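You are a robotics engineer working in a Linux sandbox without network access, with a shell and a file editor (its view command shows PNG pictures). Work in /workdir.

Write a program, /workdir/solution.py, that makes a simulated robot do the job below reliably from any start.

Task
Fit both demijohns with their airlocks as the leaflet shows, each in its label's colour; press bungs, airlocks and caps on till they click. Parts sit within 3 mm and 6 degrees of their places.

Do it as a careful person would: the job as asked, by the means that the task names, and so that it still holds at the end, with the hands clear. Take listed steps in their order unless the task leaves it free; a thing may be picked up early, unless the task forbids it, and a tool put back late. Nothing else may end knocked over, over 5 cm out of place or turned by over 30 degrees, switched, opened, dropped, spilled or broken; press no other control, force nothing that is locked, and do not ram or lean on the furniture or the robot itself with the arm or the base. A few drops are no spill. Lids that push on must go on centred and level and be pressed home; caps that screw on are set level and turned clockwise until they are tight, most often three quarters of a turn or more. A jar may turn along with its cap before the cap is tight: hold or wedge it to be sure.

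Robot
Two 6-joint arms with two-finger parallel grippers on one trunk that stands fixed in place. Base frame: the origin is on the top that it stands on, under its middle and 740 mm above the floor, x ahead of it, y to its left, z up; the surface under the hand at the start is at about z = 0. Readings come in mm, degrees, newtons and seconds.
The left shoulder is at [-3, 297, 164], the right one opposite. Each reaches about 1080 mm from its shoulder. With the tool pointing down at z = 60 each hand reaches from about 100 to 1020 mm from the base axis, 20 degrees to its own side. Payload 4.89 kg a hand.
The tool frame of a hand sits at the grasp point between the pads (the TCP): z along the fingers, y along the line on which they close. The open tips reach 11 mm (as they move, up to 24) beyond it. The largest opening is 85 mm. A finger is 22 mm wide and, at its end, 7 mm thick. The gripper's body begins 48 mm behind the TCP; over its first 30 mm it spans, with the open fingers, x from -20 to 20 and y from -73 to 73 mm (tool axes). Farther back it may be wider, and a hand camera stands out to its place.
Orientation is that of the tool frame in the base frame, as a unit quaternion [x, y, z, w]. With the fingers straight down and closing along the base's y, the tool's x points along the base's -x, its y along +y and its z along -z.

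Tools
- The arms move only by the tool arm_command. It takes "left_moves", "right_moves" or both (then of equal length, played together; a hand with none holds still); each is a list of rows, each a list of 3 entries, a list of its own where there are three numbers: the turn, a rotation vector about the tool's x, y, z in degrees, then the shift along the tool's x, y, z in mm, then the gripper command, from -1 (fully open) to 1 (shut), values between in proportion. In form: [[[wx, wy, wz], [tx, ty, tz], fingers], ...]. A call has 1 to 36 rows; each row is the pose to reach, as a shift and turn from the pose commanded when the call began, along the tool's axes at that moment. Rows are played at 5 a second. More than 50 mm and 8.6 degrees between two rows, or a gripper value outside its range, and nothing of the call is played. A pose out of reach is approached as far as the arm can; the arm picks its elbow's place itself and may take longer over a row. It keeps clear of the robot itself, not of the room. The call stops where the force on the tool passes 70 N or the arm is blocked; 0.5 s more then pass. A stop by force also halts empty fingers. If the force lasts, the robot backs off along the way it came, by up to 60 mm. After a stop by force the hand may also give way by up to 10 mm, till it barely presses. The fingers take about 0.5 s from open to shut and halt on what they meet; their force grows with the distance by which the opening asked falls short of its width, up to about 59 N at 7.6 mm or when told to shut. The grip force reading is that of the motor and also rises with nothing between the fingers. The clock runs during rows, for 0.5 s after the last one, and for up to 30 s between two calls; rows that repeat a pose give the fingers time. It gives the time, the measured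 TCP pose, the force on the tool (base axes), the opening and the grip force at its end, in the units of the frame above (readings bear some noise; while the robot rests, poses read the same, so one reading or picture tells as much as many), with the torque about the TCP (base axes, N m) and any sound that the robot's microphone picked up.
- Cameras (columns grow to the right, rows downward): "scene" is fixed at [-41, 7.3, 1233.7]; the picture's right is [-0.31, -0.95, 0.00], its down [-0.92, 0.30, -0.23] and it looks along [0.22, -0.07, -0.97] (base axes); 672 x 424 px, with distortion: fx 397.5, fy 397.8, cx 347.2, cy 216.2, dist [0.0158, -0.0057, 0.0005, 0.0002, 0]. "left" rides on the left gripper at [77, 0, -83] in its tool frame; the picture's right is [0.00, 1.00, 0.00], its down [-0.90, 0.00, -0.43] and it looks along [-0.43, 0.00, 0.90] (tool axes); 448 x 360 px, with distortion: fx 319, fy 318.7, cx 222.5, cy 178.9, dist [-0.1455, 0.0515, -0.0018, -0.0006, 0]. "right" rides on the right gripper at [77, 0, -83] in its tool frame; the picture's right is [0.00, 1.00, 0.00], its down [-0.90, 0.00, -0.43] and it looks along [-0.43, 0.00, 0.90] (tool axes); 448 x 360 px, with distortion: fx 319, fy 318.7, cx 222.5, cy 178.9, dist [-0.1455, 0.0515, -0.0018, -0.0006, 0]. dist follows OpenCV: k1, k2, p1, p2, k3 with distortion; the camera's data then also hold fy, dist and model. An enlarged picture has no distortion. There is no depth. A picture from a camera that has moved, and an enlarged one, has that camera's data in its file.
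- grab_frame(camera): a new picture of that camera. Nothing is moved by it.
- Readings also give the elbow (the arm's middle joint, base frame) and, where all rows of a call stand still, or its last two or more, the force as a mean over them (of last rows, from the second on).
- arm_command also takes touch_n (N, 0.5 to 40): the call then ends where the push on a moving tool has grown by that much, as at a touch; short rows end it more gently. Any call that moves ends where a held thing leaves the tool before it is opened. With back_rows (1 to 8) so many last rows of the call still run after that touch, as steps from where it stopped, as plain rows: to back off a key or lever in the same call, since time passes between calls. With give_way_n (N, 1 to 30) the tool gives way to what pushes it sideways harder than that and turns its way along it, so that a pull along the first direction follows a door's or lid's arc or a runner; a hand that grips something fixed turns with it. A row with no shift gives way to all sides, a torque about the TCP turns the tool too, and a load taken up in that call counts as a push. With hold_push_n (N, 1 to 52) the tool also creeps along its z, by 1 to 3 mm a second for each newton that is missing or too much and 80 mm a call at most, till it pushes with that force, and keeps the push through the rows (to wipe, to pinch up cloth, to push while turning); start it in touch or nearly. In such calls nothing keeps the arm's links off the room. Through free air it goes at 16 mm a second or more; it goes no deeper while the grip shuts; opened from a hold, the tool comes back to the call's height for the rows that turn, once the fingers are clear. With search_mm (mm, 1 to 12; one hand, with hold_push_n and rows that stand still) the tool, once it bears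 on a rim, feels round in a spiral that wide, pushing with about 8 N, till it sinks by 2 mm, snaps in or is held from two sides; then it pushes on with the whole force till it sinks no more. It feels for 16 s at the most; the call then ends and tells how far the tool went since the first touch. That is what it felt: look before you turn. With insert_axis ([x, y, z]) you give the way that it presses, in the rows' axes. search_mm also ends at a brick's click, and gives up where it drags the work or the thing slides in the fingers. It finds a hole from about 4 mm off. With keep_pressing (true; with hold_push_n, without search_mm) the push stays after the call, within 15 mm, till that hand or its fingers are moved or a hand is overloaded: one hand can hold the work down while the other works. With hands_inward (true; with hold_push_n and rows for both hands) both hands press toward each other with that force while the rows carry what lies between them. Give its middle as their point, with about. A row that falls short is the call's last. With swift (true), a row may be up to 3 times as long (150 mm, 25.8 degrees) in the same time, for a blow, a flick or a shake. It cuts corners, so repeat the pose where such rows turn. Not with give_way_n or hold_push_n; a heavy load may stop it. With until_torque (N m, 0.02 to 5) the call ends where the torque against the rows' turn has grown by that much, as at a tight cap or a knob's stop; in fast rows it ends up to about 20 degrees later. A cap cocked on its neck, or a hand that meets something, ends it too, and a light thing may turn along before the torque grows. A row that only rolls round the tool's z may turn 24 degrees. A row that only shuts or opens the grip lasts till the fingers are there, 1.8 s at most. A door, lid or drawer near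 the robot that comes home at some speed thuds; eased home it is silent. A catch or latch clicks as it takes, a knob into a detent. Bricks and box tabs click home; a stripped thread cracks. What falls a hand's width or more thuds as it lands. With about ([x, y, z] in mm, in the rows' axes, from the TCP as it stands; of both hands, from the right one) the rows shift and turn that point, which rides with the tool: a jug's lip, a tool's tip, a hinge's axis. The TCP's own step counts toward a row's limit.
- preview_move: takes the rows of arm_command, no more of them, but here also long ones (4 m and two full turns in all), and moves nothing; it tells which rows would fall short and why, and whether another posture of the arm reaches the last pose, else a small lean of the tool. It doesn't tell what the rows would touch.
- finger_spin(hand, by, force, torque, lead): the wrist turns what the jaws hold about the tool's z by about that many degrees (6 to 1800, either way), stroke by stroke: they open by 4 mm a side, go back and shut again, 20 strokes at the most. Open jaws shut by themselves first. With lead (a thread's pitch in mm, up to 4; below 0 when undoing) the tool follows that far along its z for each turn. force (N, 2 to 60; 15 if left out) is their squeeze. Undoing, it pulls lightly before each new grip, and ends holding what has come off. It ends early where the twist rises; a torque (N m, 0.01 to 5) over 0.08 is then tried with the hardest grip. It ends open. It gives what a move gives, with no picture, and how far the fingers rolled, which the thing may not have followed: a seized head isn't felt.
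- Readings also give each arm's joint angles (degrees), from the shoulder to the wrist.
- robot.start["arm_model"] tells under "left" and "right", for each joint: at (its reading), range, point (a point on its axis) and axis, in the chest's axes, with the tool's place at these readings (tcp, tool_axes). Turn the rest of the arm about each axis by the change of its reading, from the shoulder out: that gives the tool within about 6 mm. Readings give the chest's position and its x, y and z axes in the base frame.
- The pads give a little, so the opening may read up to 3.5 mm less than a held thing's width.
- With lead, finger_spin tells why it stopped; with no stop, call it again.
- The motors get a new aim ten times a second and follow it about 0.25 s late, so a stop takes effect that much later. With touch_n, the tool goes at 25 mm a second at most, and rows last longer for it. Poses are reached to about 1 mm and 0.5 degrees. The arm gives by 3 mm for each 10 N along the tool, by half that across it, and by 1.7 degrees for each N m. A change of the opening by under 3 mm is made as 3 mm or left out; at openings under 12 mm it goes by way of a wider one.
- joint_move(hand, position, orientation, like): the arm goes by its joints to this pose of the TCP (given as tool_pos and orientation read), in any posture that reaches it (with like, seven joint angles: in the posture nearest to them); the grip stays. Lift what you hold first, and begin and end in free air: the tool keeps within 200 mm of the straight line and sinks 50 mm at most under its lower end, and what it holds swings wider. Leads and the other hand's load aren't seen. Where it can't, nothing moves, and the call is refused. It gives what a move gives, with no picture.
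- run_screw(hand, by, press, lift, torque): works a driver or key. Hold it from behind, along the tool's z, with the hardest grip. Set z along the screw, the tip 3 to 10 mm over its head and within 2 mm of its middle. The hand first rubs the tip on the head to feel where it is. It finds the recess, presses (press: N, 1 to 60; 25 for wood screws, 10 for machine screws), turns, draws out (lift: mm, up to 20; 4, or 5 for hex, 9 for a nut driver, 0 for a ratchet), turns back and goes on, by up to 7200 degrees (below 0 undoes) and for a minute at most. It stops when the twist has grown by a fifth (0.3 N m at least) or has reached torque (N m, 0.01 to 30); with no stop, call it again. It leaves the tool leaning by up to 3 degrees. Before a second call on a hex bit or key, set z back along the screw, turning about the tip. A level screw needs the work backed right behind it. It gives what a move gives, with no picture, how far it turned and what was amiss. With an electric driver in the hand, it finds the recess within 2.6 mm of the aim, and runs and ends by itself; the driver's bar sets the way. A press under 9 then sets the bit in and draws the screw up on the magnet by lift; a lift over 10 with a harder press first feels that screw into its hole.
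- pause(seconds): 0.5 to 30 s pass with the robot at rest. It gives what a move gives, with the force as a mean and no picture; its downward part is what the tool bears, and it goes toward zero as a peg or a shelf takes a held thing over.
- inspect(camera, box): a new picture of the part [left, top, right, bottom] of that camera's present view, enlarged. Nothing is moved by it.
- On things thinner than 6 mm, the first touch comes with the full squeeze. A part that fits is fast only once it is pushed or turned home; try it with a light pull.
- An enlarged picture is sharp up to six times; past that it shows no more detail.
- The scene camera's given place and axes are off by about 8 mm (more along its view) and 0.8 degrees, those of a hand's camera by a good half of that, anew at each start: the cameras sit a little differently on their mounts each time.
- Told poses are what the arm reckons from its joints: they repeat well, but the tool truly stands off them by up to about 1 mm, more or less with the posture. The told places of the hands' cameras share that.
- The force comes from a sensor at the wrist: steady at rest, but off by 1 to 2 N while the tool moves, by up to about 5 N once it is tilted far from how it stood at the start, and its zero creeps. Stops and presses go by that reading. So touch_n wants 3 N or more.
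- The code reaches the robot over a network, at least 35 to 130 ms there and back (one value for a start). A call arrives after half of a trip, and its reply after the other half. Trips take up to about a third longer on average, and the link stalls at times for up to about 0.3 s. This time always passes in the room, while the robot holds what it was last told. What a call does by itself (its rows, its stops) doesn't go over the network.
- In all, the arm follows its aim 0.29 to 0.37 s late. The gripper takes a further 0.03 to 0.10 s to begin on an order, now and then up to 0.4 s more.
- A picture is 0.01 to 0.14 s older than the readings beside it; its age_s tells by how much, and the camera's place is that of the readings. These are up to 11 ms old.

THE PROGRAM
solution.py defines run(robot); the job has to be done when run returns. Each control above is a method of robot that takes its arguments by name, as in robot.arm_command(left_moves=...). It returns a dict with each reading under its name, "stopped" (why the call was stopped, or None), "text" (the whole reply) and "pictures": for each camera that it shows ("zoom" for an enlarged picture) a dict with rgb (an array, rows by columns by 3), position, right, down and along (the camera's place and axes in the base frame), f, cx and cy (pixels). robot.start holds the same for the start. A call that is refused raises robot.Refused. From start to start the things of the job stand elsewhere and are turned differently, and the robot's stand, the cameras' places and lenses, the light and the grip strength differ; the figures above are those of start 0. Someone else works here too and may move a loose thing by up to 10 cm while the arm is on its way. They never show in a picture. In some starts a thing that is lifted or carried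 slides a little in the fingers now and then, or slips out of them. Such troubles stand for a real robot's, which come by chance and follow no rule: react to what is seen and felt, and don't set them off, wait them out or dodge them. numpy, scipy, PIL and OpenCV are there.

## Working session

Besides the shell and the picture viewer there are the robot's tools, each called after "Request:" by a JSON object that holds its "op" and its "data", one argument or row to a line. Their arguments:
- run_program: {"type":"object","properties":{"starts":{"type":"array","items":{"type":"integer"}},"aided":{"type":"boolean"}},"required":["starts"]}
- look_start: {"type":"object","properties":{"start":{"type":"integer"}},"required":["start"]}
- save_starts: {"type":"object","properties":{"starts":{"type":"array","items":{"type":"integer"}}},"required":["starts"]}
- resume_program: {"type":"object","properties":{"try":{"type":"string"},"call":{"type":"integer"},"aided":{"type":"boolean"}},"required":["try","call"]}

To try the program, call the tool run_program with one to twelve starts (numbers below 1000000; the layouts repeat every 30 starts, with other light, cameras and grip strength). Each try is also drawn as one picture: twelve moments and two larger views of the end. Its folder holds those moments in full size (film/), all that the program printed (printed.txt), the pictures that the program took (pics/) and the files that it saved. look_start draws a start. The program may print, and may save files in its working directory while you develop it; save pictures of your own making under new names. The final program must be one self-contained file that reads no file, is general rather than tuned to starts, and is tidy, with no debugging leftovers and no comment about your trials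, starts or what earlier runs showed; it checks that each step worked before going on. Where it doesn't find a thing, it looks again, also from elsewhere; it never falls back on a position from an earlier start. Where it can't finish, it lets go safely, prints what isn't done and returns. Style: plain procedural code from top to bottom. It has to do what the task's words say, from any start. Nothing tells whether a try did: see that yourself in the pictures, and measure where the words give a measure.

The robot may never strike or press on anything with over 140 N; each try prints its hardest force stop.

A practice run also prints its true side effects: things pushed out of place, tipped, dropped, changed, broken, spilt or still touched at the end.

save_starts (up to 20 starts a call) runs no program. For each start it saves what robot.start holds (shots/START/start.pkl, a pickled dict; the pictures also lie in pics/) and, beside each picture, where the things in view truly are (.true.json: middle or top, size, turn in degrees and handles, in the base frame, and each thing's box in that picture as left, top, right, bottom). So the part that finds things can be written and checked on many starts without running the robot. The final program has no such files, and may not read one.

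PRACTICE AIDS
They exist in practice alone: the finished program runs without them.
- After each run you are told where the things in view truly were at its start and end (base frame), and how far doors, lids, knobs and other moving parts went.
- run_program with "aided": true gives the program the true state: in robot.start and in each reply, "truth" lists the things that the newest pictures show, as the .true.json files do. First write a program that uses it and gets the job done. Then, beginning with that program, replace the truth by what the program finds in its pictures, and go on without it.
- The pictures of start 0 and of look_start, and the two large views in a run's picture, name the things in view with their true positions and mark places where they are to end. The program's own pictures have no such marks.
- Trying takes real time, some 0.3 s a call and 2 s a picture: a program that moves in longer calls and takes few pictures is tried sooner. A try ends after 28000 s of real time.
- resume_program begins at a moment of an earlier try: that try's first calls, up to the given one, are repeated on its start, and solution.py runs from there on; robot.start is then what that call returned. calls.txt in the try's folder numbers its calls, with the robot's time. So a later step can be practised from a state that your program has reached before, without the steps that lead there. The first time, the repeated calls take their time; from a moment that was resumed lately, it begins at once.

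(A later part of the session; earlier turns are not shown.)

```bash
cd /workdir; ls -la . src dev runs; wc -l src/*.py; cat src/p1_arm.py src/p2_room.py src/p3_move.py
```

```text
.:
total 60
drwxr-xr-x  8 agent agent  4096 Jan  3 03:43 .
drwxr-xr-x 22 root  root   4096 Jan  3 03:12 ..
drwxr-xr-x  2 agent agent  4096 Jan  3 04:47 dev
-rw-r--r--  1 agent agent   647 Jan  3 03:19 kin0.py
-rw-r--r--  1 agent agent   611 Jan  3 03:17 mont.py
drwxr-xr-x  2 agent agent  4096 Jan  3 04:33 pics
drwxr-xr-x 33 agent agent  4096 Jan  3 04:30 runs
drwxr-xr-x 32 agent agent  4096 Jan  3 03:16 shots
-rw-r--r--  1 agent agent 19938 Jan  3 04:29 solution.py
drwxr-xr-x  2 agent agent  4096 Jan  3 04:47 src
drwxr-xr-x  3 agent agent  4096 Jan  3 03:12 start0

dev:
total 148
drwxr-xr-x 2 agent agent 4096 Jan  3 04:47 .
drwxr-xr-x 8 agent agent 4096 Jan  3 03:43 ..
-rw-r--r-- 1 agent agent 2644 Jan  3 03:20 base.py
-rw-r--r-- 1 agent agent 2014 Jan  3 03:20 ex1.py
-rw-r--r-- 1 agent agent 1868 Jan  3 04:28 ex10.py
-rw-r--r-- 1 agent agent 1330 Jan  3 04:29 ex11.py
-rw-r--r-- 1 agent agent 2138 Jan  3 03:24 ex2.py
-rw-r--r-- 1 agent agent  589 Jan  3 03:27 ex3.py
-rw-r--r-- 1 agent agent 1661 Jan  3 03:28 ex4.py
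-rw-r--r-- 1 agent agent 2256 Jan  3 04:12 ex5.py
-rw-r--r-- 1 agent agent 1191 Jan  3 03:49 ex5b.py
-rw-r--r-- 1 agent agent 3708 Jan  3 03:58 ex6.py
-rw-r--r-- 1 agent agent 2643 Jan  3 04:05 ex7.py
-rw-r--r-- 1 agent agent  397 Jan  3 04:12 ex7h.py
-rw-r--r-- 1 agent agent 1128 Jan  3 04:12 ex8.py
-rw-r--r-- 1 agent agent  912 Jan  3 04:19 ex9.py
-rw-r--r-- 1 agent agent 3172 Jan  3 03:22 geo.py
-rw-r--r-- 1 agent agent  943 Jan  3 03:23 kin.py
-rw-r--r-- 1 agent agent  852 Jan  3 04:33 lib.py
-rw-r--r-- 1 agent agent  109 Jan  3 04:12 mk.sh
-rw-r--r-- 1 agent agent  454 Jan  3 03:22 t1.py
-rw-r--r-- 1 agent agent  318 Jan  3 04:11 t10.py
-rw-r--r-- 1 agent agent 1690 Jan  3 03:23 t2.py
-rw-r--r-- 1 agent agent  847 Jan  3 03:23 t3.py
-rw-r--r-- 1 agent agent  474 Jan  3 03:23 t4.py
-rw-r--r-- 1 agent agent  997 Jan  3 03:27 t5.py
-rw-r--r-- 1 agent agent 2753 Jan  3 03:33 t6.py
-rw-r--r-- 1 agent agent 1369 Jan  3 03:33 t7.py
-rw-r--r-- 1 agent agent 1225 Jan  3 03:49 t8.py
-rw-r--r-- 1 agent agent  527 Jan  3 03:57 t9.py
-rw-r--r-- 1 agent agent  270 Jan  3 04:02 v1.py
-rw-r--r-- 1 agent agent  125 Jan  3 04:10 v2.py
-rw-r--r-- 1 agent agent  542 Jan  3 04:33 v3.py
-rw-r--r-- 1 agent agent 1464 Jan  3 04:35 v4.py
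-rw-r--r-- 1 agent agent 1822 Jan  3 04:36 v5.py
-rw-r--r-- 1 agent agent 1203 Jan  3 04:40 v6.py
-rw-r--r-- 1 agent agent 1423 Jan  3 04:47 v7.py

runs:
total 132
drwxr-xr-x 33 agent agent 4096 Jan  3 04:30 .
drwxr-xr-x  8 agent agent 4096 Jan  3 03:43 ..
drwxr-xr-x  3 agent agent 4096 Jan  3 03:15 002_start1
drwxr-xr-x  4 agent agent 4096 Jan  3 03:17 004_start3
drwxr-xr-x  4 agent agent 4096 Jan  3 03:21 005_start3
drwxr-xr-x  4 agent agent 4096 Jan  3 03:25 006_start3
drwxr-xr-x  4 agent agent 4096 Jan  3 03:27 007_start3
drwxr-xr-x  4 agent agent 4096 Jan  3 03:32 008_start3
drwxr-xr-x  4 agent agent 4096 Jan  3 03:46 009_start3
drwxr-xr-x  4 agent agent 4096 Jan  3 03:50 010_start3
drwxr-xr-x  4 agent agent 4096 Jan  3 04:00 011_start1
drwxr-xr-x  4 agent agent 4096 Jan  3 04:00 011_start15
drwxr-xr-x  4 agent agent 4096 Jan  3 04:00 011_start2
drwxr-xr-x  4 agent agent 4096 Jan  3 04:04 012_start30
drwxr-xr-x  4 agent agent 4096 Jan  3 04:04 012_start33
drwxr-xr-x  4 agent agent 4096 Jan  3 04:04 012_start34
drwxr-xr-x  4 agent agent 4096 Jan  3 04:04 012_start35
drwxr-xr-x  4 agent agent 4096 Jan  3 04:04 012_start36
drwxr-xr-x  4 agent agent 4096 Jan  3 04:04 012_start37
drwxr-xr-x  4 agent agent 4096 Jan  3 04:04 012_start38
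drwxr-xr-x  4 agent agent 4096 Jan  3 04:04 012_start39
drwxr-xr-x  4 agent agent 4096 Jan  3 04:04 012_start40
drwxr-xr-x  4 agent agent 4096 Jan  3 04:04 012_start41
drwxr-xr-x  4 agent agent 4096 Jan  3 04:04 012_start42
drwxr-xr-x  4 agent agent 4096 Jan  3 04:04 012_start52
drwxr-xr-x  4 agent agent 4096 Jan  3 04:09 013_start52
drwxr-xr-x  4 agent agent 4096 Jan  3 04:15 014_start52
drwxr-xr-x  4 agent agent 4096 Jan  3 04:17 015_start52
drwxr-xr-x  4 agent agent 4096 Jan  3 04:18 016_start52
drwxr-xr-x  4 agent agent 4096 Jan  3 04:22 017_start52
drwxr-xr-x  4 agent agent 4096 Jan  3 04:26 018_start52
drwxr-xr-x  4 agent agent 4096 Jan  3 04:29 019_start52
drwxr-xr-x  4 agent agent 4096 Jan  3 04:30 020_start52

src:
total 80
drwxr-xr-x 2 agent agent  4096 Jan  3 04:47 .
drwxr-xr-x 8 agent agent  4096 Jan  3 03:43 ..
-rw-r--r-- 1 agent agent  5958 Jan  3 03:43 p1_arm.py
-rw-r--r-- 1 agent agent  6249 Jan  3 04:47 p2_room.py
-rw-r--r-- 1 agent agent  4093 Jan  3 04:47 p3_move.py
-rw-r--r-- 1 agent agent  6678 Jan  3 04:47 p4_camera.py
-rw-r--r-- 1 agent agent  7304 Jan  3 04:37 p5_parts.py
-rw-r--r-- 1 agent agent  8490 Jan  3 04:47 p6_bench.py
-rw-r--r-- 1 agent agent 13003 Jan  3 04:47 p7_search.py
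-rw-r--r-- 1 agent agent  7868 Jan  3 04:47 p8_grasp.py
  146 src/p1_arm.py
  130 src/p2_room.py
  105 src/p3_move.py
  132 src/p4_camera.py
  138 src/p5_parts.py
  158 src/p6_bench.py
  256 src/p7_search.py
  137 src/p8_grasp.py
 1202 total
import itertools

import cv2
import numpy as np
from scipy import ndimage
from scipy.optimize import least_squares
from scipy.spatial.transform import Rotation

HANDS = ("left", "right")
UP = np.array([0.0, 0.0, 1.0])


# ---------------------------------------------------------------- poses

def unit(v):
    v = np.asarray(v, float)
    return v / np.maximum(np.linalg.norm(v, axis=-1, keepdims=True), 1e-9)


def turn(rotvec):
    return Rotation.from_rotvec(rotvec, degrees=True).as_matrix()


def turn_of(axes):
    return Rotation.from_matrix(axes).as_rotvec(degrees=True)


def angle_between(a, b):
    return np.degrees(np.arccos(np.clip(unit(a) @ unit(b), -1, 1)))


def make_pose(axes, place):
    pose = np.eye(4)
    pose[:3, :3], pose[:3, 3] = axes, place
    return pose


def pose_along(place, axis):
    """A pose at place whose z is axis; its y is level where the axis isn't upright."""
    z = unit(axis)
    y = unit(np.cross(UP if abs(z[2]) < 0.95 else [-1.0, 0, 0], z))
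    return make_pose(np.c_[np.cross(y, z), y, z], place)


def shifted(pose, by):
    return make_pose(pose[:3, :3], pose[:3, 3] + by)


def apply(pose, points):
    return np.asarray(points, float) @ pose[:3, :3].T + pose[:3, 3]


def between(a, b, share):
    swing = turn(turn_of(a[:3, :3].T @ b[:3, :3]) * share)
    return make_pose(a[:3, :3] @ swing, a[:3, 3] + share * (b[:3, 3] - a[:3, 3]))


def apart(a, b):
    """Distance in mm and angle in degrees between two poses."""
    return np.linalg.norm(a[:3, 3] - b[:3, 3]), np.linalg.norm(turn_of(a[:3, :3].T @ b[:3, :3]))


def ring(count):
    angles = np.arange(count) * 2 * np.pi / count
    return np.c_[np.cos(angles), np.sin(angles), 0 * angles]


# ---------------------------------------------------------------- the arms
# The figures are the right arm's; the left one is its mirror image.

ARM_FOOT = np.array([60.0, -420.0, 164.0])
UPPER_ARM, FOREARM, WRIST_SIDE, WRIST_LINK, WRIST_TO_TCP = 425.0, 392.0, 134.0, 100.0, 242.0
TOOL_AT_ZERO = np.array([[-1.0, 0, 0], [0, 0, 1], [0, 1, 0]])
MIRROR = np.diag([1.0, -1, 1, 1])
JOINT_LOW = np.array([-165.0, -90, 15, -62, 14, -171])
JOINT_HIGH = np.array([165.0, 105, 161, 268, 165, 171])
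PARKED = np.array([-35.0, -22, 92, 70, 90, 0])


def skeleton(hand, joints):
    """For rows of joint angles: the tool poses, and the links as (one end, other end, radius)."""
    q = np.radians(np.atleast_2d(joints))
    swing = Rotation.from_euler("z", q[:, :1]).as_matrix()
    out, side = swing[:, :, 0], swing[:, :, 1]
    pitch = q[:, 1] + q[:, 2] - q[:, 3]
    upper, fore, link = (np.sin(a)[:, None] * out + np.cos(a)[:, None] * UP
                         for a in (q[:, 1], q[:, 1] + q[:, 2], pitch + np.pi / 2))
    foot = np.tile(ARM_FOOT, (len(q), 1))
    elbow = foot + UPPER_ARM * upper
    wrist = elbow + FOREARM * fore
    centre = wrist + WRIST_SIDE * side + WRIST_LINK * link
    tools = np.tile(np.eye(4), (len(q), 1, 1))
    bend = Rotation.from_euler("YXY", np.c_[pitch, -q[:, 4], q[:, 5]]).as_matrix()
    tools[:, :3, :3] = swing @ bend @ TOOL_AT_ZERO
    tools[:, :3, 3] = centre + WRIST_TO_TCP * tools[:, :3, 2]
    links = {"foot": (foot - 164 * UP, foot + 20 * UP, 62),
             "shoulder": (foot + 38 * side, foot + 158 * side, 62),
             "upper": (foot + 138 * side, elbow + 138 * side, 52),
             "elbow": (elbow + 20 * side, elbow + 150 * side, 60),
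             "fore": (elbow + 7 * side, wrist + 7 * side, 42),
             "wrist": (wrist - 13 * side, wrist + 127 * side, 44),
             "link": (centre - 120 * link, centre, 42)}
    if hand == "left":
        tools = MIRROR @ tools @ MIRROR
        links = {name: (a * [1, -1, 1], b * [1, -1, 1], r) for name, (a, b, r) in links.items()}
    return tools, links


def joints_for(hand, poses):
    """Joint angles (elbow up, wrist unflipped) for rows of tool poses."""
    poses = np.asarray(poses).reshape(-1, 4, 4)
    if hand == "left":
        poses = MIRROR @ poses @ MIRROR
    centre = poses[:, :3, 3] - WRIST_TO_TCP * poses[:, :3, 2] - ARM_FOOT
    span = np.maximum(np.hypot(centre[:, 0], centre[:, 1]), WRIST_SIDE)
    swing = np.arctan2(centre[:, 1], centre[:, 0]) - np.arcsin(WRIST_SIDE / span)
    bend = Rotation.from_euler("z", -swing[:, None]).as_matrix() @ poses[:, :3, :3] @ TOOL_AT_ZERO.T
    pitch = np.arctan2(-bend[:, 0, 1], -bend[:, 2, 1])
    out = np.sqrt(span ** 2 - WRIST_SIDE ** 2) - WRIST_LINK * np.cos(pitch)
    up = centre[:, 2] + WRIST_LINK * np.sin(pitch)
    fold = (out ** 2 + up ** 2 - UPPER_ARM ** 2 - FOREARM ** 2) / (2 * UPPER_ARM * FOREARM)
    elbow = np.arccos(np.clip(fold, -1, 1))
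    lean = np.arctan2(out, up) - np.arctan2(FOREARM * np.sin(elbow), UPPER_ARM + FOREARM * np.cos(elbow))
    q = np.degrees(np.c_[swing, lean, elbow, lean + elbow - pitch, np.arccos(np.clip(bend[:, 1, 1], -1, 1)),
                         np.arctan2(-bend[:, 1, 0], bend[:, 1, 2])])
    q[span < WRIST_SIDE + 25, 2] = 180
    middle = (JOINT_LOW + JOINT_HIGH) / 2
    return (q - middle + 180) % 360 + middle - 180


def tip_reach(opening):
    """How far the fingertips stand beyond the TCP at this opening."""
    return np.sqrt(57.5 ** 2 - (opening / 2 - 5.5) ** 2) - 33


def hand_balls(opening):
    """The hand as balls (x, y, z, radius with its margin) in the tool frame."""
    tip, y = tip_reach(opening), opening / 2
    finger = [(x, y + 3.5, tip - back, 4.7) for x in (-7.5, 0, 7.5) for back in (3.5, 13, 23, 33)]
    finger += [(0, y + 8, tip - back, 8) for back in (14, 26, 38)]
    finger += [(x, y + 19, tip - 46, 14) for x in (-6, 6)]
    finger += [(x, y / 2 + 10, tip / 2 - 58, 12) for x in (-9, 9)]
    finger += [(0, y / 2 + 39, tip - 66, 19), (0, 56, -80, 21), (0, 17, -68, 24)]
    body = [(0, 0, z, 44) for z in (-112, -140, -170, -205, -242, -268)]
    body += [(85, 0, -100, 25), (55, 0, -114, 14), (-44, 0, -102, 28)]
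    return np.array(finger + [(x, -y, z, r) for x, y, z, r in finger] + body, float)


# ---------------------------------------------------------------- keeping clear

def box(pose, half):
    return {"pose": pose, "half": np.array(half, float)}


def drum(pose, radius, low, high):
    middle = make_pose(pose[:3, :3], apply(pose, [0, 0, (low + high) / 2]))
    return {"pose": middle, "half": np.array([radius, (high - low) / 2])}


def solid_distance(solid, points):
    local = (points - solid["pose"][:3, 3]) @ solid["pose"][:3, :3]
    if len(solid["half"]) == 2:
        local = np.stack([np.hypot(local[..., 0], local[..., 1]), local[..., 2]], -1)
    over = np.abs(local) - solid["half"]
    return np.sqrt((np.maximum(over, 0) ** 2).sum(-1)) + np.minimum(over.max(-1), 0)


def rod_distance(a, b, points):
    along, offset = (b - a)[:, None], points - a[:, None]
    share = np.clip((offset * along).sum(-1) / (along * along).sum(-1), 0, 1)
    return np.sqrt(((offset - share[..., None] * along) ** 2).sum(-1))


MAST = [drum(np.eye(4), 46, 0, 100), box(make_pose(np.eye(3), [-20, 0, 105]), [98, 27, 20]),
        drum(pose_along([-5, 0, 100], [-140, 0, 660]), 30, 0, 720),
        box(make_pose(np.eye(3), [-110, 0, 1050]), [130, 90, 260])]
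WALLS = [box(make_pose(np.eye(3), [1280, 0, 0]), [500, 2000, 2000]),
         box(make_pose(np.eye(3), [1130, 1000, 1170]), [500, 1250, 500]),
         box(make_pose(np.eye(3), [0, -1290, 0]), [2000, 500, 2000])]


def clearance(hand, joints, solids, other, opening, load, floor):
    """For rows of joint angles: the room left to the things around, and to the robot's own limits."""
    joints = np.atleast_2d(joints)
    own = 2 * np.minimum(joints - JOINT_LOW, JOINT_HIGH - joints).min(1)
    room = np.full(len(joints), -1.0)
    valid = own > -8
    if not valid.any():
        return room, own
    tools, links = skeleton(hand, joints[valid])
    balls = hand_balls(opening) if load is None else np.vstack([hand_balls(opening), load])
    points = balls[:, :3] @ tools[:, :3, :3].transpose(0, 2, 1) + tools[:, None, :3, 3]
    radii = balls[:, 3]
    near_self = [(rod_distance(*links["fore"][:2], points) - radii).min(1) - links["fore"][2] - 4]
    for name, count in (("link", 3), ("wrist", 3), ("fore", 8), ("elbow", 3), ("upper", 8)):
        if name == "wrist":
            for a, b, radius in (links["foot"], links["shoulder"], links["upper"]):
                near_self.append((rod_distance(a, b, points) - radii).min(1) - radius - 29)
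        a, b, radius = links[name]
        points = np.hstack([points, a[:, None] + np.linspace(0, 1, count)[:, None] * (b - a)[:, None]])
        radii = np.r_[radii, np.full(count, radius + 2.0)]
    for a, b, radius in other:
        near_self.append((rod_distance(a, b, points) - radii).min(1) - radius - 30)
    own[valid] = np.minimum(own[valid], np.min(near_self, 0))
    gaps = np.minimum(points[..., 2] - radii - floor, 60)
    flat, flat_gaps, flat_radii = points.reshape(-1, 3), gaps.reshape(-1), np.tile(radii, len(points))
    for solid in solids + MAST + WALLS:
        top = solid["pose"][2, 3] + np.linalg.norm(solid["half"])
        low = np.flatnonzero(flat[:, 2] - flat_radii < top + 40)
        flat_gaps[low] = np.minimum(flat_gaps[low], solid_distance(solid, flat[low]) - flat_radii[low])
    room[valid] = gaps.min(1)
    return room, own


def arm_rods(hand, joints):
    """A resting arm as rods that the other arm keeps clear of."""
    tools, links = skeleton(hand, joints)
    parts = [([0, 0, -260], [0, 0, -100], 44), ([0, -55, -70], [0, 55, -70], 22),
             ([0, -48, -5], [0, 48, -5], 22), ([0, 0, -110], [85, 0, -100], 22)]
    return list(links.values()) + [(apply(tools[0], [a]), apply(tools[0], [b]), r) for a, b, r in parts]


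def joint_line(a, b, step=2.0):
    count = int(np.abs((b - a) * [2, 2, 1.5, 1, 1, 0.6]).max() / step) + 2
    return np.linspace(a, b, count)


def joint_cost(a, b):
    return np.linalg.norm((a - b) * [1.5, 1.5, 1.2, 0.8, 0.8, 0.5], axis=-1)


def find_way(hand, start, goal, check, carrying):
    """Corner points in joint space from start to goal, or None; check gives the clearance of joint rows."""
    ends = np.array([start, goal])
    end_room, end_own = check(ends)
    end_tools = skeleton(hand, ends)[0]

    def free(rows):
        room, own = check(rows)
        tools = skeleton(hand, rows)[0]
        need_room, need_own = 22.0, 3.0
        for k in (0, 1):
            away = np.linalg.norm(tools[:, :3, 3] - end_tools[k, :3, 3], axis=1) + joint_cost(rows, ends[k])
            need_room = np.minimum(need_room, end_room[k] - 1 + 0.12 * away)
            need_own = np.minimum(need_own, end_own[k] - 1.5 + 0.04 * away)
        x, y, z = tools[:, :3, 3].T
        bounds = (x > -20) & (x < 680) & (np.abs(y) < 640) & (z < 480) if carrying else (x > -60) & (z < 800)
        return (room >= need_room) & (own >= need_own) & bounds

    def joined(a, b):
        line = joint_line(a, b)
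        return free(line[3::6] if len(line) > 12 else line).all() and free(line).all()

    if joined(start, goal):
        return [start, goal]
    rng = np.random.default_rng(0)
    from_start, from_goal, tried = [], [], set()
    for spread in (10, 18, 28, 40, 55):
        vias = start + rng.uniform(0, 1, (70, 1)) * (goal - start) + rng.normal(0, spread, (70, 6))
        raised = [shifted(tool, [rng.normal(spread, spread), rng.normal(0, spread), rng.uniform(30, 300)])
                  for tool in end_tools for _ in range(15)]
        vias = np.vstack([vias, joints_for(hand, raised)])
        vias = vias[free(vias)]
        for via in vias[np.argsort(joint_cost(vias, start) + joint_cost(vias, goal))][:30]:
            first, second = joined(start, via), joined(via, goal)
            if first and second:
                return [start, via, goal]
            from_start += [via] * bool(first)
            from_goal += [via] * bool(second)
        pairs = sorted((joint_cost(start, a) + joint_cost(a, b) + joint_cost(b, goal), i, j)
                       for i, a in enumerate(from_start) for j, b in enumerate(from_goal) if (i, j) not in tried)
        for _, i, j in pairs[:40]:
            tried.add((i, j))
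            if joined(from_start[i], from_goal[j]):
                return [start, from_start[i], from_goal[j], goal]
    return None


# ---------------------------------------------------------------- moving

ABOVE_PARTS = 40.0


def call(job, name, **arguments):
    reply = getattr(job["robot"], name)(**arguments)
    if "left_tool_pos" in reply:
        job["reading"] = reply
    heard = " ".join(line for line in reply["text"].splitlines() if line.startswith("heard"))
    job["clicked"] |= "snap" in heard or "click" in heard
    return reply


def tool_pose(job, hand):
    reading = job["reading"]
    return make_pose(Rotation.from_quat(reading[hand + "_orientation"]).as_matrix(), reading[hand + "_tool_pos"])


def joints_now(job, hand):
    return np.delete(np.array(job["reading"][hand + "_joint angles"], float), 2)


def other_hand(hand):
    return HANDS[hand == "left"]


def rows_for(job, hand, poses):
    back = np.linalg.inv(tool_pose(job, hand))
    fingers = float(np.clip(1 - job["opening"][hand] / 42.5, -1, 1))
    return [[turn_of((back @ pose)[:3, :3]).tolist(), (back @ pose)[:3, 3].tolist(), fingers] for pose in poses]


def play(job, hand, poses, **options):
    """Moves the hand through poses; False if a call was cut short."""
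    calls = -(-len(poses) // 36)
    for chunk in np.array_split(np.array(poses), calls):
        if call(job, "arm_command", **{hand + "_moves": rows_for(job, hand, chunk)}, **options)["stopped"]:
            return False
    return True


def straight(start, goal, step):
    distance, angle = apart(start, goal)
    count = int(max(distance / step, angle / 6)) + 1
    return [between(start, goal, (k + 1) / count) for k in range(count)]


def glide(job, hand, goal, step=25, **options):
    """A straight move; True if the hand got there."""
    done = play(job, hand, straight(tool_pose(job, hand), goal, step) + [goal], **options)
    distance, angle = apart(tool_pose(job, hand), goal)
    return done and distance < 4 and angle < 2


def set_fingers(job, hand, opening):
    job["opening"][hand] = opening
    play(job, hand, [tool_pose(job, hand)] * 3)
    return job["reading"][hand + "_grip_width"]


def way_poses(hand, way):
    """Tool poses along a way, spaced to fit the rows and easing in and out of its corners."""
    poses = []
    for a, b in zip(way, way[1:]):
        line = joint_line(a, b, 0.5)
        tools = skeleton(hand, line)[0]
        steps = [max(d / 42, t / 7.4, np.abs(line[1] - line[0]).max() / 10)
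                 for d, t in map(apart, tools, tools[1:])]
        length = np.r_[0, np.cumsum(steps)]
        marks = np.linspace(0, length[-1], int(length[-1]) + 2)
        marks = np.r_[marks[1] / 3, marks[1:-1], length[-1] - marks[1] / 3, length[-1]]
        shares = np.interp(marks, length, np.linspace(0, 1, len(line)))
        poses += list(skeleton(hand, a + shares[:, None] * (b - a))[0])
    return poses + poses[-1:]


def checker(job, hand, opening, load=None, other_joints=None, floor=ABOVE_PARTS):
    """The clearance of joint rows of one arm, as a function, for the room as it is known now."""
    other = other_hand(hand)
    rods = arm_rods(other, joints_now(job, other) if other_joints is None else other_joints)
    solids = known_solids(job)
    return lambda joints: clearance(hand, joints, solids, rods, opening, load, floor)


def travel(job, hand, goal, load=None):
    """Takes the arm to these joint angles by a clear way; True if it got there."""
    target = skeleton(hand, goal)[0][0]
    for _ in range(3):
        distance, angle = apart(tool_pose(job, hand), target)
        if distance < 5 and angle < 2:
            return True
        opening = max(job["opening"][hand], job["reading"][hand + "_grip_width"])
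        start = joints_for(hand, tool_pose(job, hand))[0]
        way = find_way(hand, start, goal, checker(job, hand, opening, load), load is not None)
        if way is None or not play(job, hand, way_poses(hand, way)):
            return False
    return apart(tool_pose(job, hand), target)[0] < 5


def reach(job, hand, goal):
    """Parks the other arm and takes this one to these joint angles."""
    return travel(job, other_hand(hand), PARKED) and travel(job, hand, goal)
```

```bash
cd /workdir; cat src/p4_camera.py src/p5_parts.py
```

```text
# ---------------------------------------------------------------- cameras

def take(job, hand, box_px=None):
    """A picture of a hand's camera, enlarged if a box is given."""
    if box_px is None:
        shot = call(job, "grab_frame", camera=hand)["pictures"][hand]
    else:
        shot = call(job, "inspect", camera=hand, box=box_px)["pictures"]["zoom"]
    return as_picture(job, hand, shot)


def as_picture(job, hand, shot):
    axes = Rotation.from_matrix(np.c_[shot["right"], shot["down"], shot["along"]]).as_matrix()
    told = make_pose(axes, shot["position"])
    return {"rgb": np.asarray(shot["rgb"]), "hand": hand, "told": told, "pose": told @ job["fix"][hand],
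            "tool": tool_pose(job, hand), "opening": job["reading"][hand + "_grip_width"],
            "joints": [joints_now(job, h) for h in HANDS], "wood": job["wood"][hand],
            "focal": np.array([shot["f"], shot.get("fy", shot["f"])], float),
            "centre": np.array([shot["cx"], shot["cy"]], float),
            "dist": np.array(shot.get("dist", np.zeros(5)), float)}


def project(picture, points):
    local = (np.asarray(points, float) - picture["pose"][:3, 3]) @ picture["pose"][:3, :3]
    depth = np.maximum(local[..., 2], 1.0)
    x, y = local[..., 0] / depth, local[..., 1] / depth
    k1, k2, p1, p2, _ = picture["dist"]
    r2 = np.minimum(x * x + y * y, 3.0)
    gain = 1 + k1 * r2 + k2 * r2 * r2
    bent = [x * gain + 2 * p1 * x * y + p2 * (r2 + 2 * x * x), y * gain + p1 * (r2 + 2 * y * y) + 2 * p2 * x * y]
    return np.clip(np.stack(bent, -1) * picture["focal"] + picture["centre"], -9999, 9999)


def on_level(picture, pixels, z):
    """Where the lines of sight through pixels meet the level z."""
    plain = (np.asarray(pixels, float).reshape(-1, 1, 2) - picture["centre"]) / picture["focal"]
    plain = cv2.undistortPoints(plain, np.eye(3), picture["dist"]).reshape(-1, 2)
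    rays = np.c_[plain, np.ones(len(plain))] @ picture["pose"][:3, :3].T
    eye = picture["pose"][:3, 3]
    return eye + rays * ((z - eye[2]) / np.minimum(rays[:, 2], -1e-3))[:, None]


def sample(image, pixels):
    """Values of an image at pixels; nan outside of it."""
    rows = np.asarray(pixels, np.float32).reshape(-1, 2)
    image = np.asarray(image, np.float32)
    padded = np.resize(rows, (-(-len(rows) // 1000), 1000, 2))
    values = cv2.remap(image, padded, None, cv2.INTER_LINEAR, borderValue=(np.nan,) * 4)
    return values.reshape((-1,) + image.shape[2:])[:len(rows)].reshape(np.shape(pixels)[:-1] + image.shape[2:])


def fill_hull(image, pixels, value):
    hull = cv2.convexHull(np.round(np.reshape(pixels, (-1, 2)) * 16).astype(np.int32))
    cv2.fillConvexPoly(image, hull, value, shift=4)


def finger_mask(picture):
    """The pixels that the camera's own fingers cover."""
    mask = np.zeros(picture["rgb"].shape[:2], np.uint8)
    y, tip = picture["opening"] / 2, tip_reach(picture["opening"])
    blocks = [((-12, 12), (y - 1, y + 9), (tip - 40, tip + 1)), ((-10, 10), (y + 5, y + 16), (tip - 45, tip - 4)),
              ((-21, 21), (y - 3, y + 34), (-70, tip - 38)), ((-21, 21), (0, 50), (-75, -47))]
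    for side, block in itertools.product((1, -1), blocks):
        corners = np.array(list(itertools.product(*block)), float) * [1, side, 1]
        edges = (corners[:, None] + corners[None]) / 2
        fill_hull(mask, project(picture, apply(picture["tool"], edges.reshape(-1, 3))), 1)
    return mask > 0


def zoom_on(job, hand, place, size):
    """An enlarged picture of about size mm around a place."""
    lens = dict(job["lens"][hand], pose=tool_pose(job, hand) @ job["mount"][hand] @ job["fix"][hand])
    height, width = lens["rgb"].shape[:2]
    reach = lens["focal"][0] * size / 2 / np.linalg.norm(place - lens["pose"][:3, 3])
    half = np.clip(reach, height / 12, height / 2) * np.array([width / height, 1])
    middle = np.clip(project(lens, place), half, [width, height] - half)
    return take(job, hand, [int(v) for v in np.r_[middle - half, middle + half]])


def level_grid(low, high, step, z):
    x, y = np.meshgrid(np.arange(low[0], high[0], step), np.arange(low[1], high[1], step), indexing="ij")
    return np.stack([x, y, np.full(x.shape, float(z))], -1)


def bench_marks(picture):
    """Marks in the bench's grain: their places at z = 0, and their descriptors."""
    middle = on_level(picture, picture["centre"] - [0, 40], 0)[0]
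    low, step = middle[:2] - 400, 1.4
    pixels = project(picture, level_grid(low, low + 800, step, 0))
    grey = sample(cv2.cvtColor(picture["rgb"], cv2.COLOR_RGB2GRAY), pixels)
    usable = cv2.erode((sample(finger_mask(picture), pixels) == 0).astype(np.uint8), np.ones((13, 13)))
    sift = cv2.SIFT_create(contrastThreshold=0.01, edgeThreshold=8, enable_precise_upscale=True)
    marks, descriptors = sift.detectAndCompute(np.nan_to_num(grey, nan=128).astype(np.uint8), usable)
    places = low + np.array([mark.pt[::-1] for mark in marks]).reshape(-1, 2) * step
    return np.c_[places, np.zeros(len(places))], descriptors


def calibrate(pictures):
    """The camera's true place on its mount, from marks that several pictures share; None if they are too few."""
    marks = [bench_marks(picture) for picture in pictures]
    pairs = []
    for i, j in itertools.combinations(range(len(pictures)), 2):
        if min(len(marks[i][0]), len(marks[j][0])) < 2:
            continue
        near = (np.linalg.norm(marks[i][0][:, None] - marks[j][0][None], axis=2) < 35).astype(np.uint8)
        found = [m[0] for m in cv2.BFMatcher().knnMatch(marks[i][1], marks[j][1], 2, near)
                 if len(m) == 2 and m[0].distance < min(0.7 * m[1].distance, 260)]
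        if len(found) >= 8:
            sides = ((i, [m.queryIdx for m in found]), (j, [m.trainIdx for m in found]))
            pairs.append([(pictures[k]["told"], apply(np.linalg.inv(pictures[k]["pose"]), marks[k][0][rows]))
                          for k, rows in sides])
    if len(pairs) < 3:
        return None

    def misfit(x):
        errors = []
        for pair in pairs:
            spots = []
            for told, local in pair:
                pose = told @ make_pose(turn(x[3:]), x[:3])
                rays = local @ pose[:3, :3].T
                spots.append(pose[:2, 3] - rays[:, :2] * pose[2, 3] / rays[:, 2:])
            errors.append((spots[0] - spots[1]).ravel())
        return np.concatenate(errors + [x[:3] / 10, x[3:]])

    x = np.zeros(6)
    for scale in (5, 1.5, 0.6):
        x = least_squares(misfit, x, loss="cauchy", f_scale=scale).x
    agreeing = (np.linalg.norm(misfit(x).reshape(-1, 2), axis=1) < 1.2).sum()
    return make_pose(turn(x[3:]), x[:3]) if agreeing >= 80 else None


# ---------------------------------------------------------------- seeing the parts
# A part's z is its axis, pointing up once it is fitted. Its shape is a stack of (look, rings of (z, radius)).

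COLOURS = ("red", "green")
SHAPES = {
    "bung": [("hole", [(-15.1, 5)]), ("solid", [(-15, 10.5), (-9, 12), (1, 12)]),
             ("solid", [(1, 21), (14, 21), (15, 20)]), ("hole", [(15.1, 5)])],
    "airlock": [("solid", [(-39, 3.8), (-35, 4.8), (-17, 4.8)]), ("solid", [(-17, 11), (-9, 11)]),
                ("clear", [(-9, 18), (-8, 18)]), ("solid", [(-8, 18.2), (1, 18.2)]), ("clear", [(1, 18), (39, 18)])],
    "cup": [("clear", [(-18, 10.5), (17, 10.5)]), ("white", [(17, 10.5), (18, 9.7)])],
    "cap": [("solid", [(-6, 21), (5, 21), (6, 20)])],
}
REST_TILTS = {"bung": (0, 90, 123, 180), "airlock": (0, 90, 127, 180), "cup": (0, 90), "cap": (0, 90)}
RIM = ring(28)


def colour_ratios(rgb):
    logs = np.log(cv2.GaussianBlur(rgb.astype(np.float32), (0, 0), 0.7) + 8)
    return np.dstack([logs[..., 0] - logs[..., 1], logs[..., 1] - logs[..., 2], logs[..., 1]])


def tints(picture):
    """How red, green and white each pixel is, from 0 to 1, against the bench's wood."""
    if "tints" not in picture:
        warm, yellow, light = np.moveaxis(colour_ratios(picture["rgb"]) - picture["wood"], -1, 0)
        excess = np.exp(light) * (np.exp(warm) - 1)
        red = np.minimum((warm - 1.1 * yellow - 0.36) / 0.2, (excess - 0.07 * (light < 0)) / 0.06)
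        green = np.minimum((0.62 * yellow - warm - 0.34) / 0.2, (-warm - 0.16) / 0.1)
        white = np.min([(-0.55 * warm - 0.83 * yellow - 0.14) / 0.32, (light + 1.0) / 0.5, -red, -green], 0)
        picture["tints"] = {name: np.clip(value + 0.5, 0, 1).astype(np.float32)
                            for name, value in (("red", red), ("green", green), ("white", white))}
        picture["open"] = (~finger_mask(picture)).astype(np.float32)
    return picture["tints"]


def outline_points(kind, pose):
    rings = [entry for _, piece in SHAPES[kind] for entry in piece]
    return apply(pose, np.vstack([RIM * radius + z * UP for z, radius in rings]))


def draw_part(picture, kind, pose):
    """The part as this camera would see it: its coloured and its clear pixels."""
    coloured, clear = np.zeros((2,) + picture["rgb"].shape[:2], np.uint8)
    eye = (picture["pose"][:3, 3] - pose[:3, 3]) @ pose[:3, 2]
    for look, rings in sorted(SHAPES[kind], key=lambda piece: -max(piece[1][0][0] - eye, eye - piece[1][-1][0])):
        pixels = project(picture, apply(pose, [RIM * radius + z * UP for z, radius in rings]))
        if look == "clear":
            piece = np.zeros_like(clear)
            fill_hull(piece, pixels, 255)
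            coloured &= ~(piece & 192)
            fill_hull(clear, pixels, int(215 - 105 * abs(pose[2, 2])))
        else:
            fill_hull(coloured, pixels, 255 * (look == "solid"))
            fill_hull(clear, pixels, 255 * (look == "white"))
    return coloured, clear


def shrink(image, by):
    return cv2.resize(image, None, fx=1 / by, fy=1 / by, interpolation=cv2.INTER_AREA).astype(np.float32)


def layers(picture, kind, colour):
    """What a drawn part is compared with: (which drawn layer, its tint in the picture, its weight)."""
    seen = tints(picture)
    if kind == "cup":
        return [(1, seen["white"], 1.0)]
    return [(0, seen[colour], 1.0)] + [(1, seen["white"], 0.4)] * (kind == "airlock")


def match(pictures, kind, colour, pose):
    """The area in mm2 that the part explains in each picture, less the area that it contradicts; and its own area."""
    gains, areas = [], []
    for picture in pictures:
        drawn = draw_part(picture, kind, pose)
        scale = (np.linalg.norm(pose[:3, 3] - picture["pose"][:3, 3]) / picture["focal"][0]) ** 2
        shown = [(drawn[k] / np.float32(255), tint, weight * scale * picture["open"])
                 for k, tint, weight in layers(picture, kind, colour)]
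        gains.append(sum((value * (2 * tint - value) * weight).sum() for value, tint, weight in shown))
        areas.append(sum((value * value * weight).sum() for value, _, weight in shown))
    return np.array(gains), np.array(areas)


def best_shift(pictures, kind, colour, pose, shifts, penalty):
    """Of the given shifts of a pose, the one that fits the pictures best: (score, shifted pose)."""
    total = -penalty
    for picture in pictures:
        drawn = draw_part(picture, kind, pose)
        anchor = project(picture, pose[:3, 3])
        scale = (5 * np.linalg.norm(pose[:3, 3] - picture["pose"][:3, 3]) / picture["focal"][0]) ** 2
        at = (project(picture, pose[:3, 3] + shifts) - anchor) / 5
        for k, tint, weight in layers(picture, kind, colour):
            stamp = shrink(drawn[k], 5) / 255
            left, top, width, height = cv2.boundingRect((stamp > 0).astype(np.uint8))
            if width:
                evidence = np.pad(shrink(2 * tint * picture["open"] - 1, 5), 30, constant_values=-1)
                stamp = stamp[top:top + height, left:left + width]
                fit = cv2.matchTemplate(evidence, stamp, cv2.TM_CCORR) + (stamp * (1 - stamp)).sum()
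                total = total + weight * scale * np.nan_to_num(sample(fit, at + [left + 30, top + 30]), nan=-999)
    best = np.argmax(total)
    return total[best], shifted(pose, shifts[best])


def refine(pictures, kind, colour, pose, slides, pivots, stiffness=0.02):
    """The pose, slid along and pivoted about the given directions till its outline fits the pictures."""
    slides, pivots = np.reshape(slides, (-1, 3)), np.reshape(pivots, (-1, 3))
    x = np.zeros(len(slides) + len(pivots))

    def moved(x):
        return make_pose(turn(2.5 * x[len(slides):] @ pivots) @ pose[:3, :3], pose[:3, 3] + x[:len(slides)] @ slides)

    for coarse, step in ((10, 1.0), (4, 0.4)):
        targets = [[(k, shrink(tint, coarse), coarse / 4 * np.sqrt(weight) * shrink(picture["open"], coarse))
                    for k, tint, weight in layers(picture, kind, colour)] for picture in pictures]

        def misfit(x):
            drawn = [draw_part(picture, kind, moved(x)) for picture in pictures]
            return np.concatenate([((shrink(own[k], coarse) / 255 - tint) * weight).ravel()
                                   for own, target in zip(drawn, targets) for k, tint, weight in target]
                                  + [np.sqrt(stiffness) * x])

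        errors = misfit(x)
        for _ in range(12):
            slopes = np.array([misfit(x + d) - misfit(x - d) for d in step * np.eye(len(x))]) / (2 * step)
            change = np.clip(-np.linalg.solve(slopes @ slopes.T, slopes @ errors), -4, 4)
            trials = [(x + share * change, misfit(x + share * change)) for share in (0.5, 1, 2.5)]
            new_x, new_errors = min(trials, key=lambda trial: trial[1] @ trial[1])
            if new_errors @ new_errors > errors @ errors - 0.02:
                break
            x, errors = new_x, new_errors
    return moved(x)


def resting(kind, place, tilt, heading, level=0.0):
    """The pose of a part that rests on a level, its axis tilted from upright toward a heading."""
    pose = make_pose(turn([0, 0, heading]) @ turn([0, tilt, 0]), [place[0], place[1], 0])
    return shifted(pose, (level - outline_points(kind, pose)[:, 2].min()) * UP)
```

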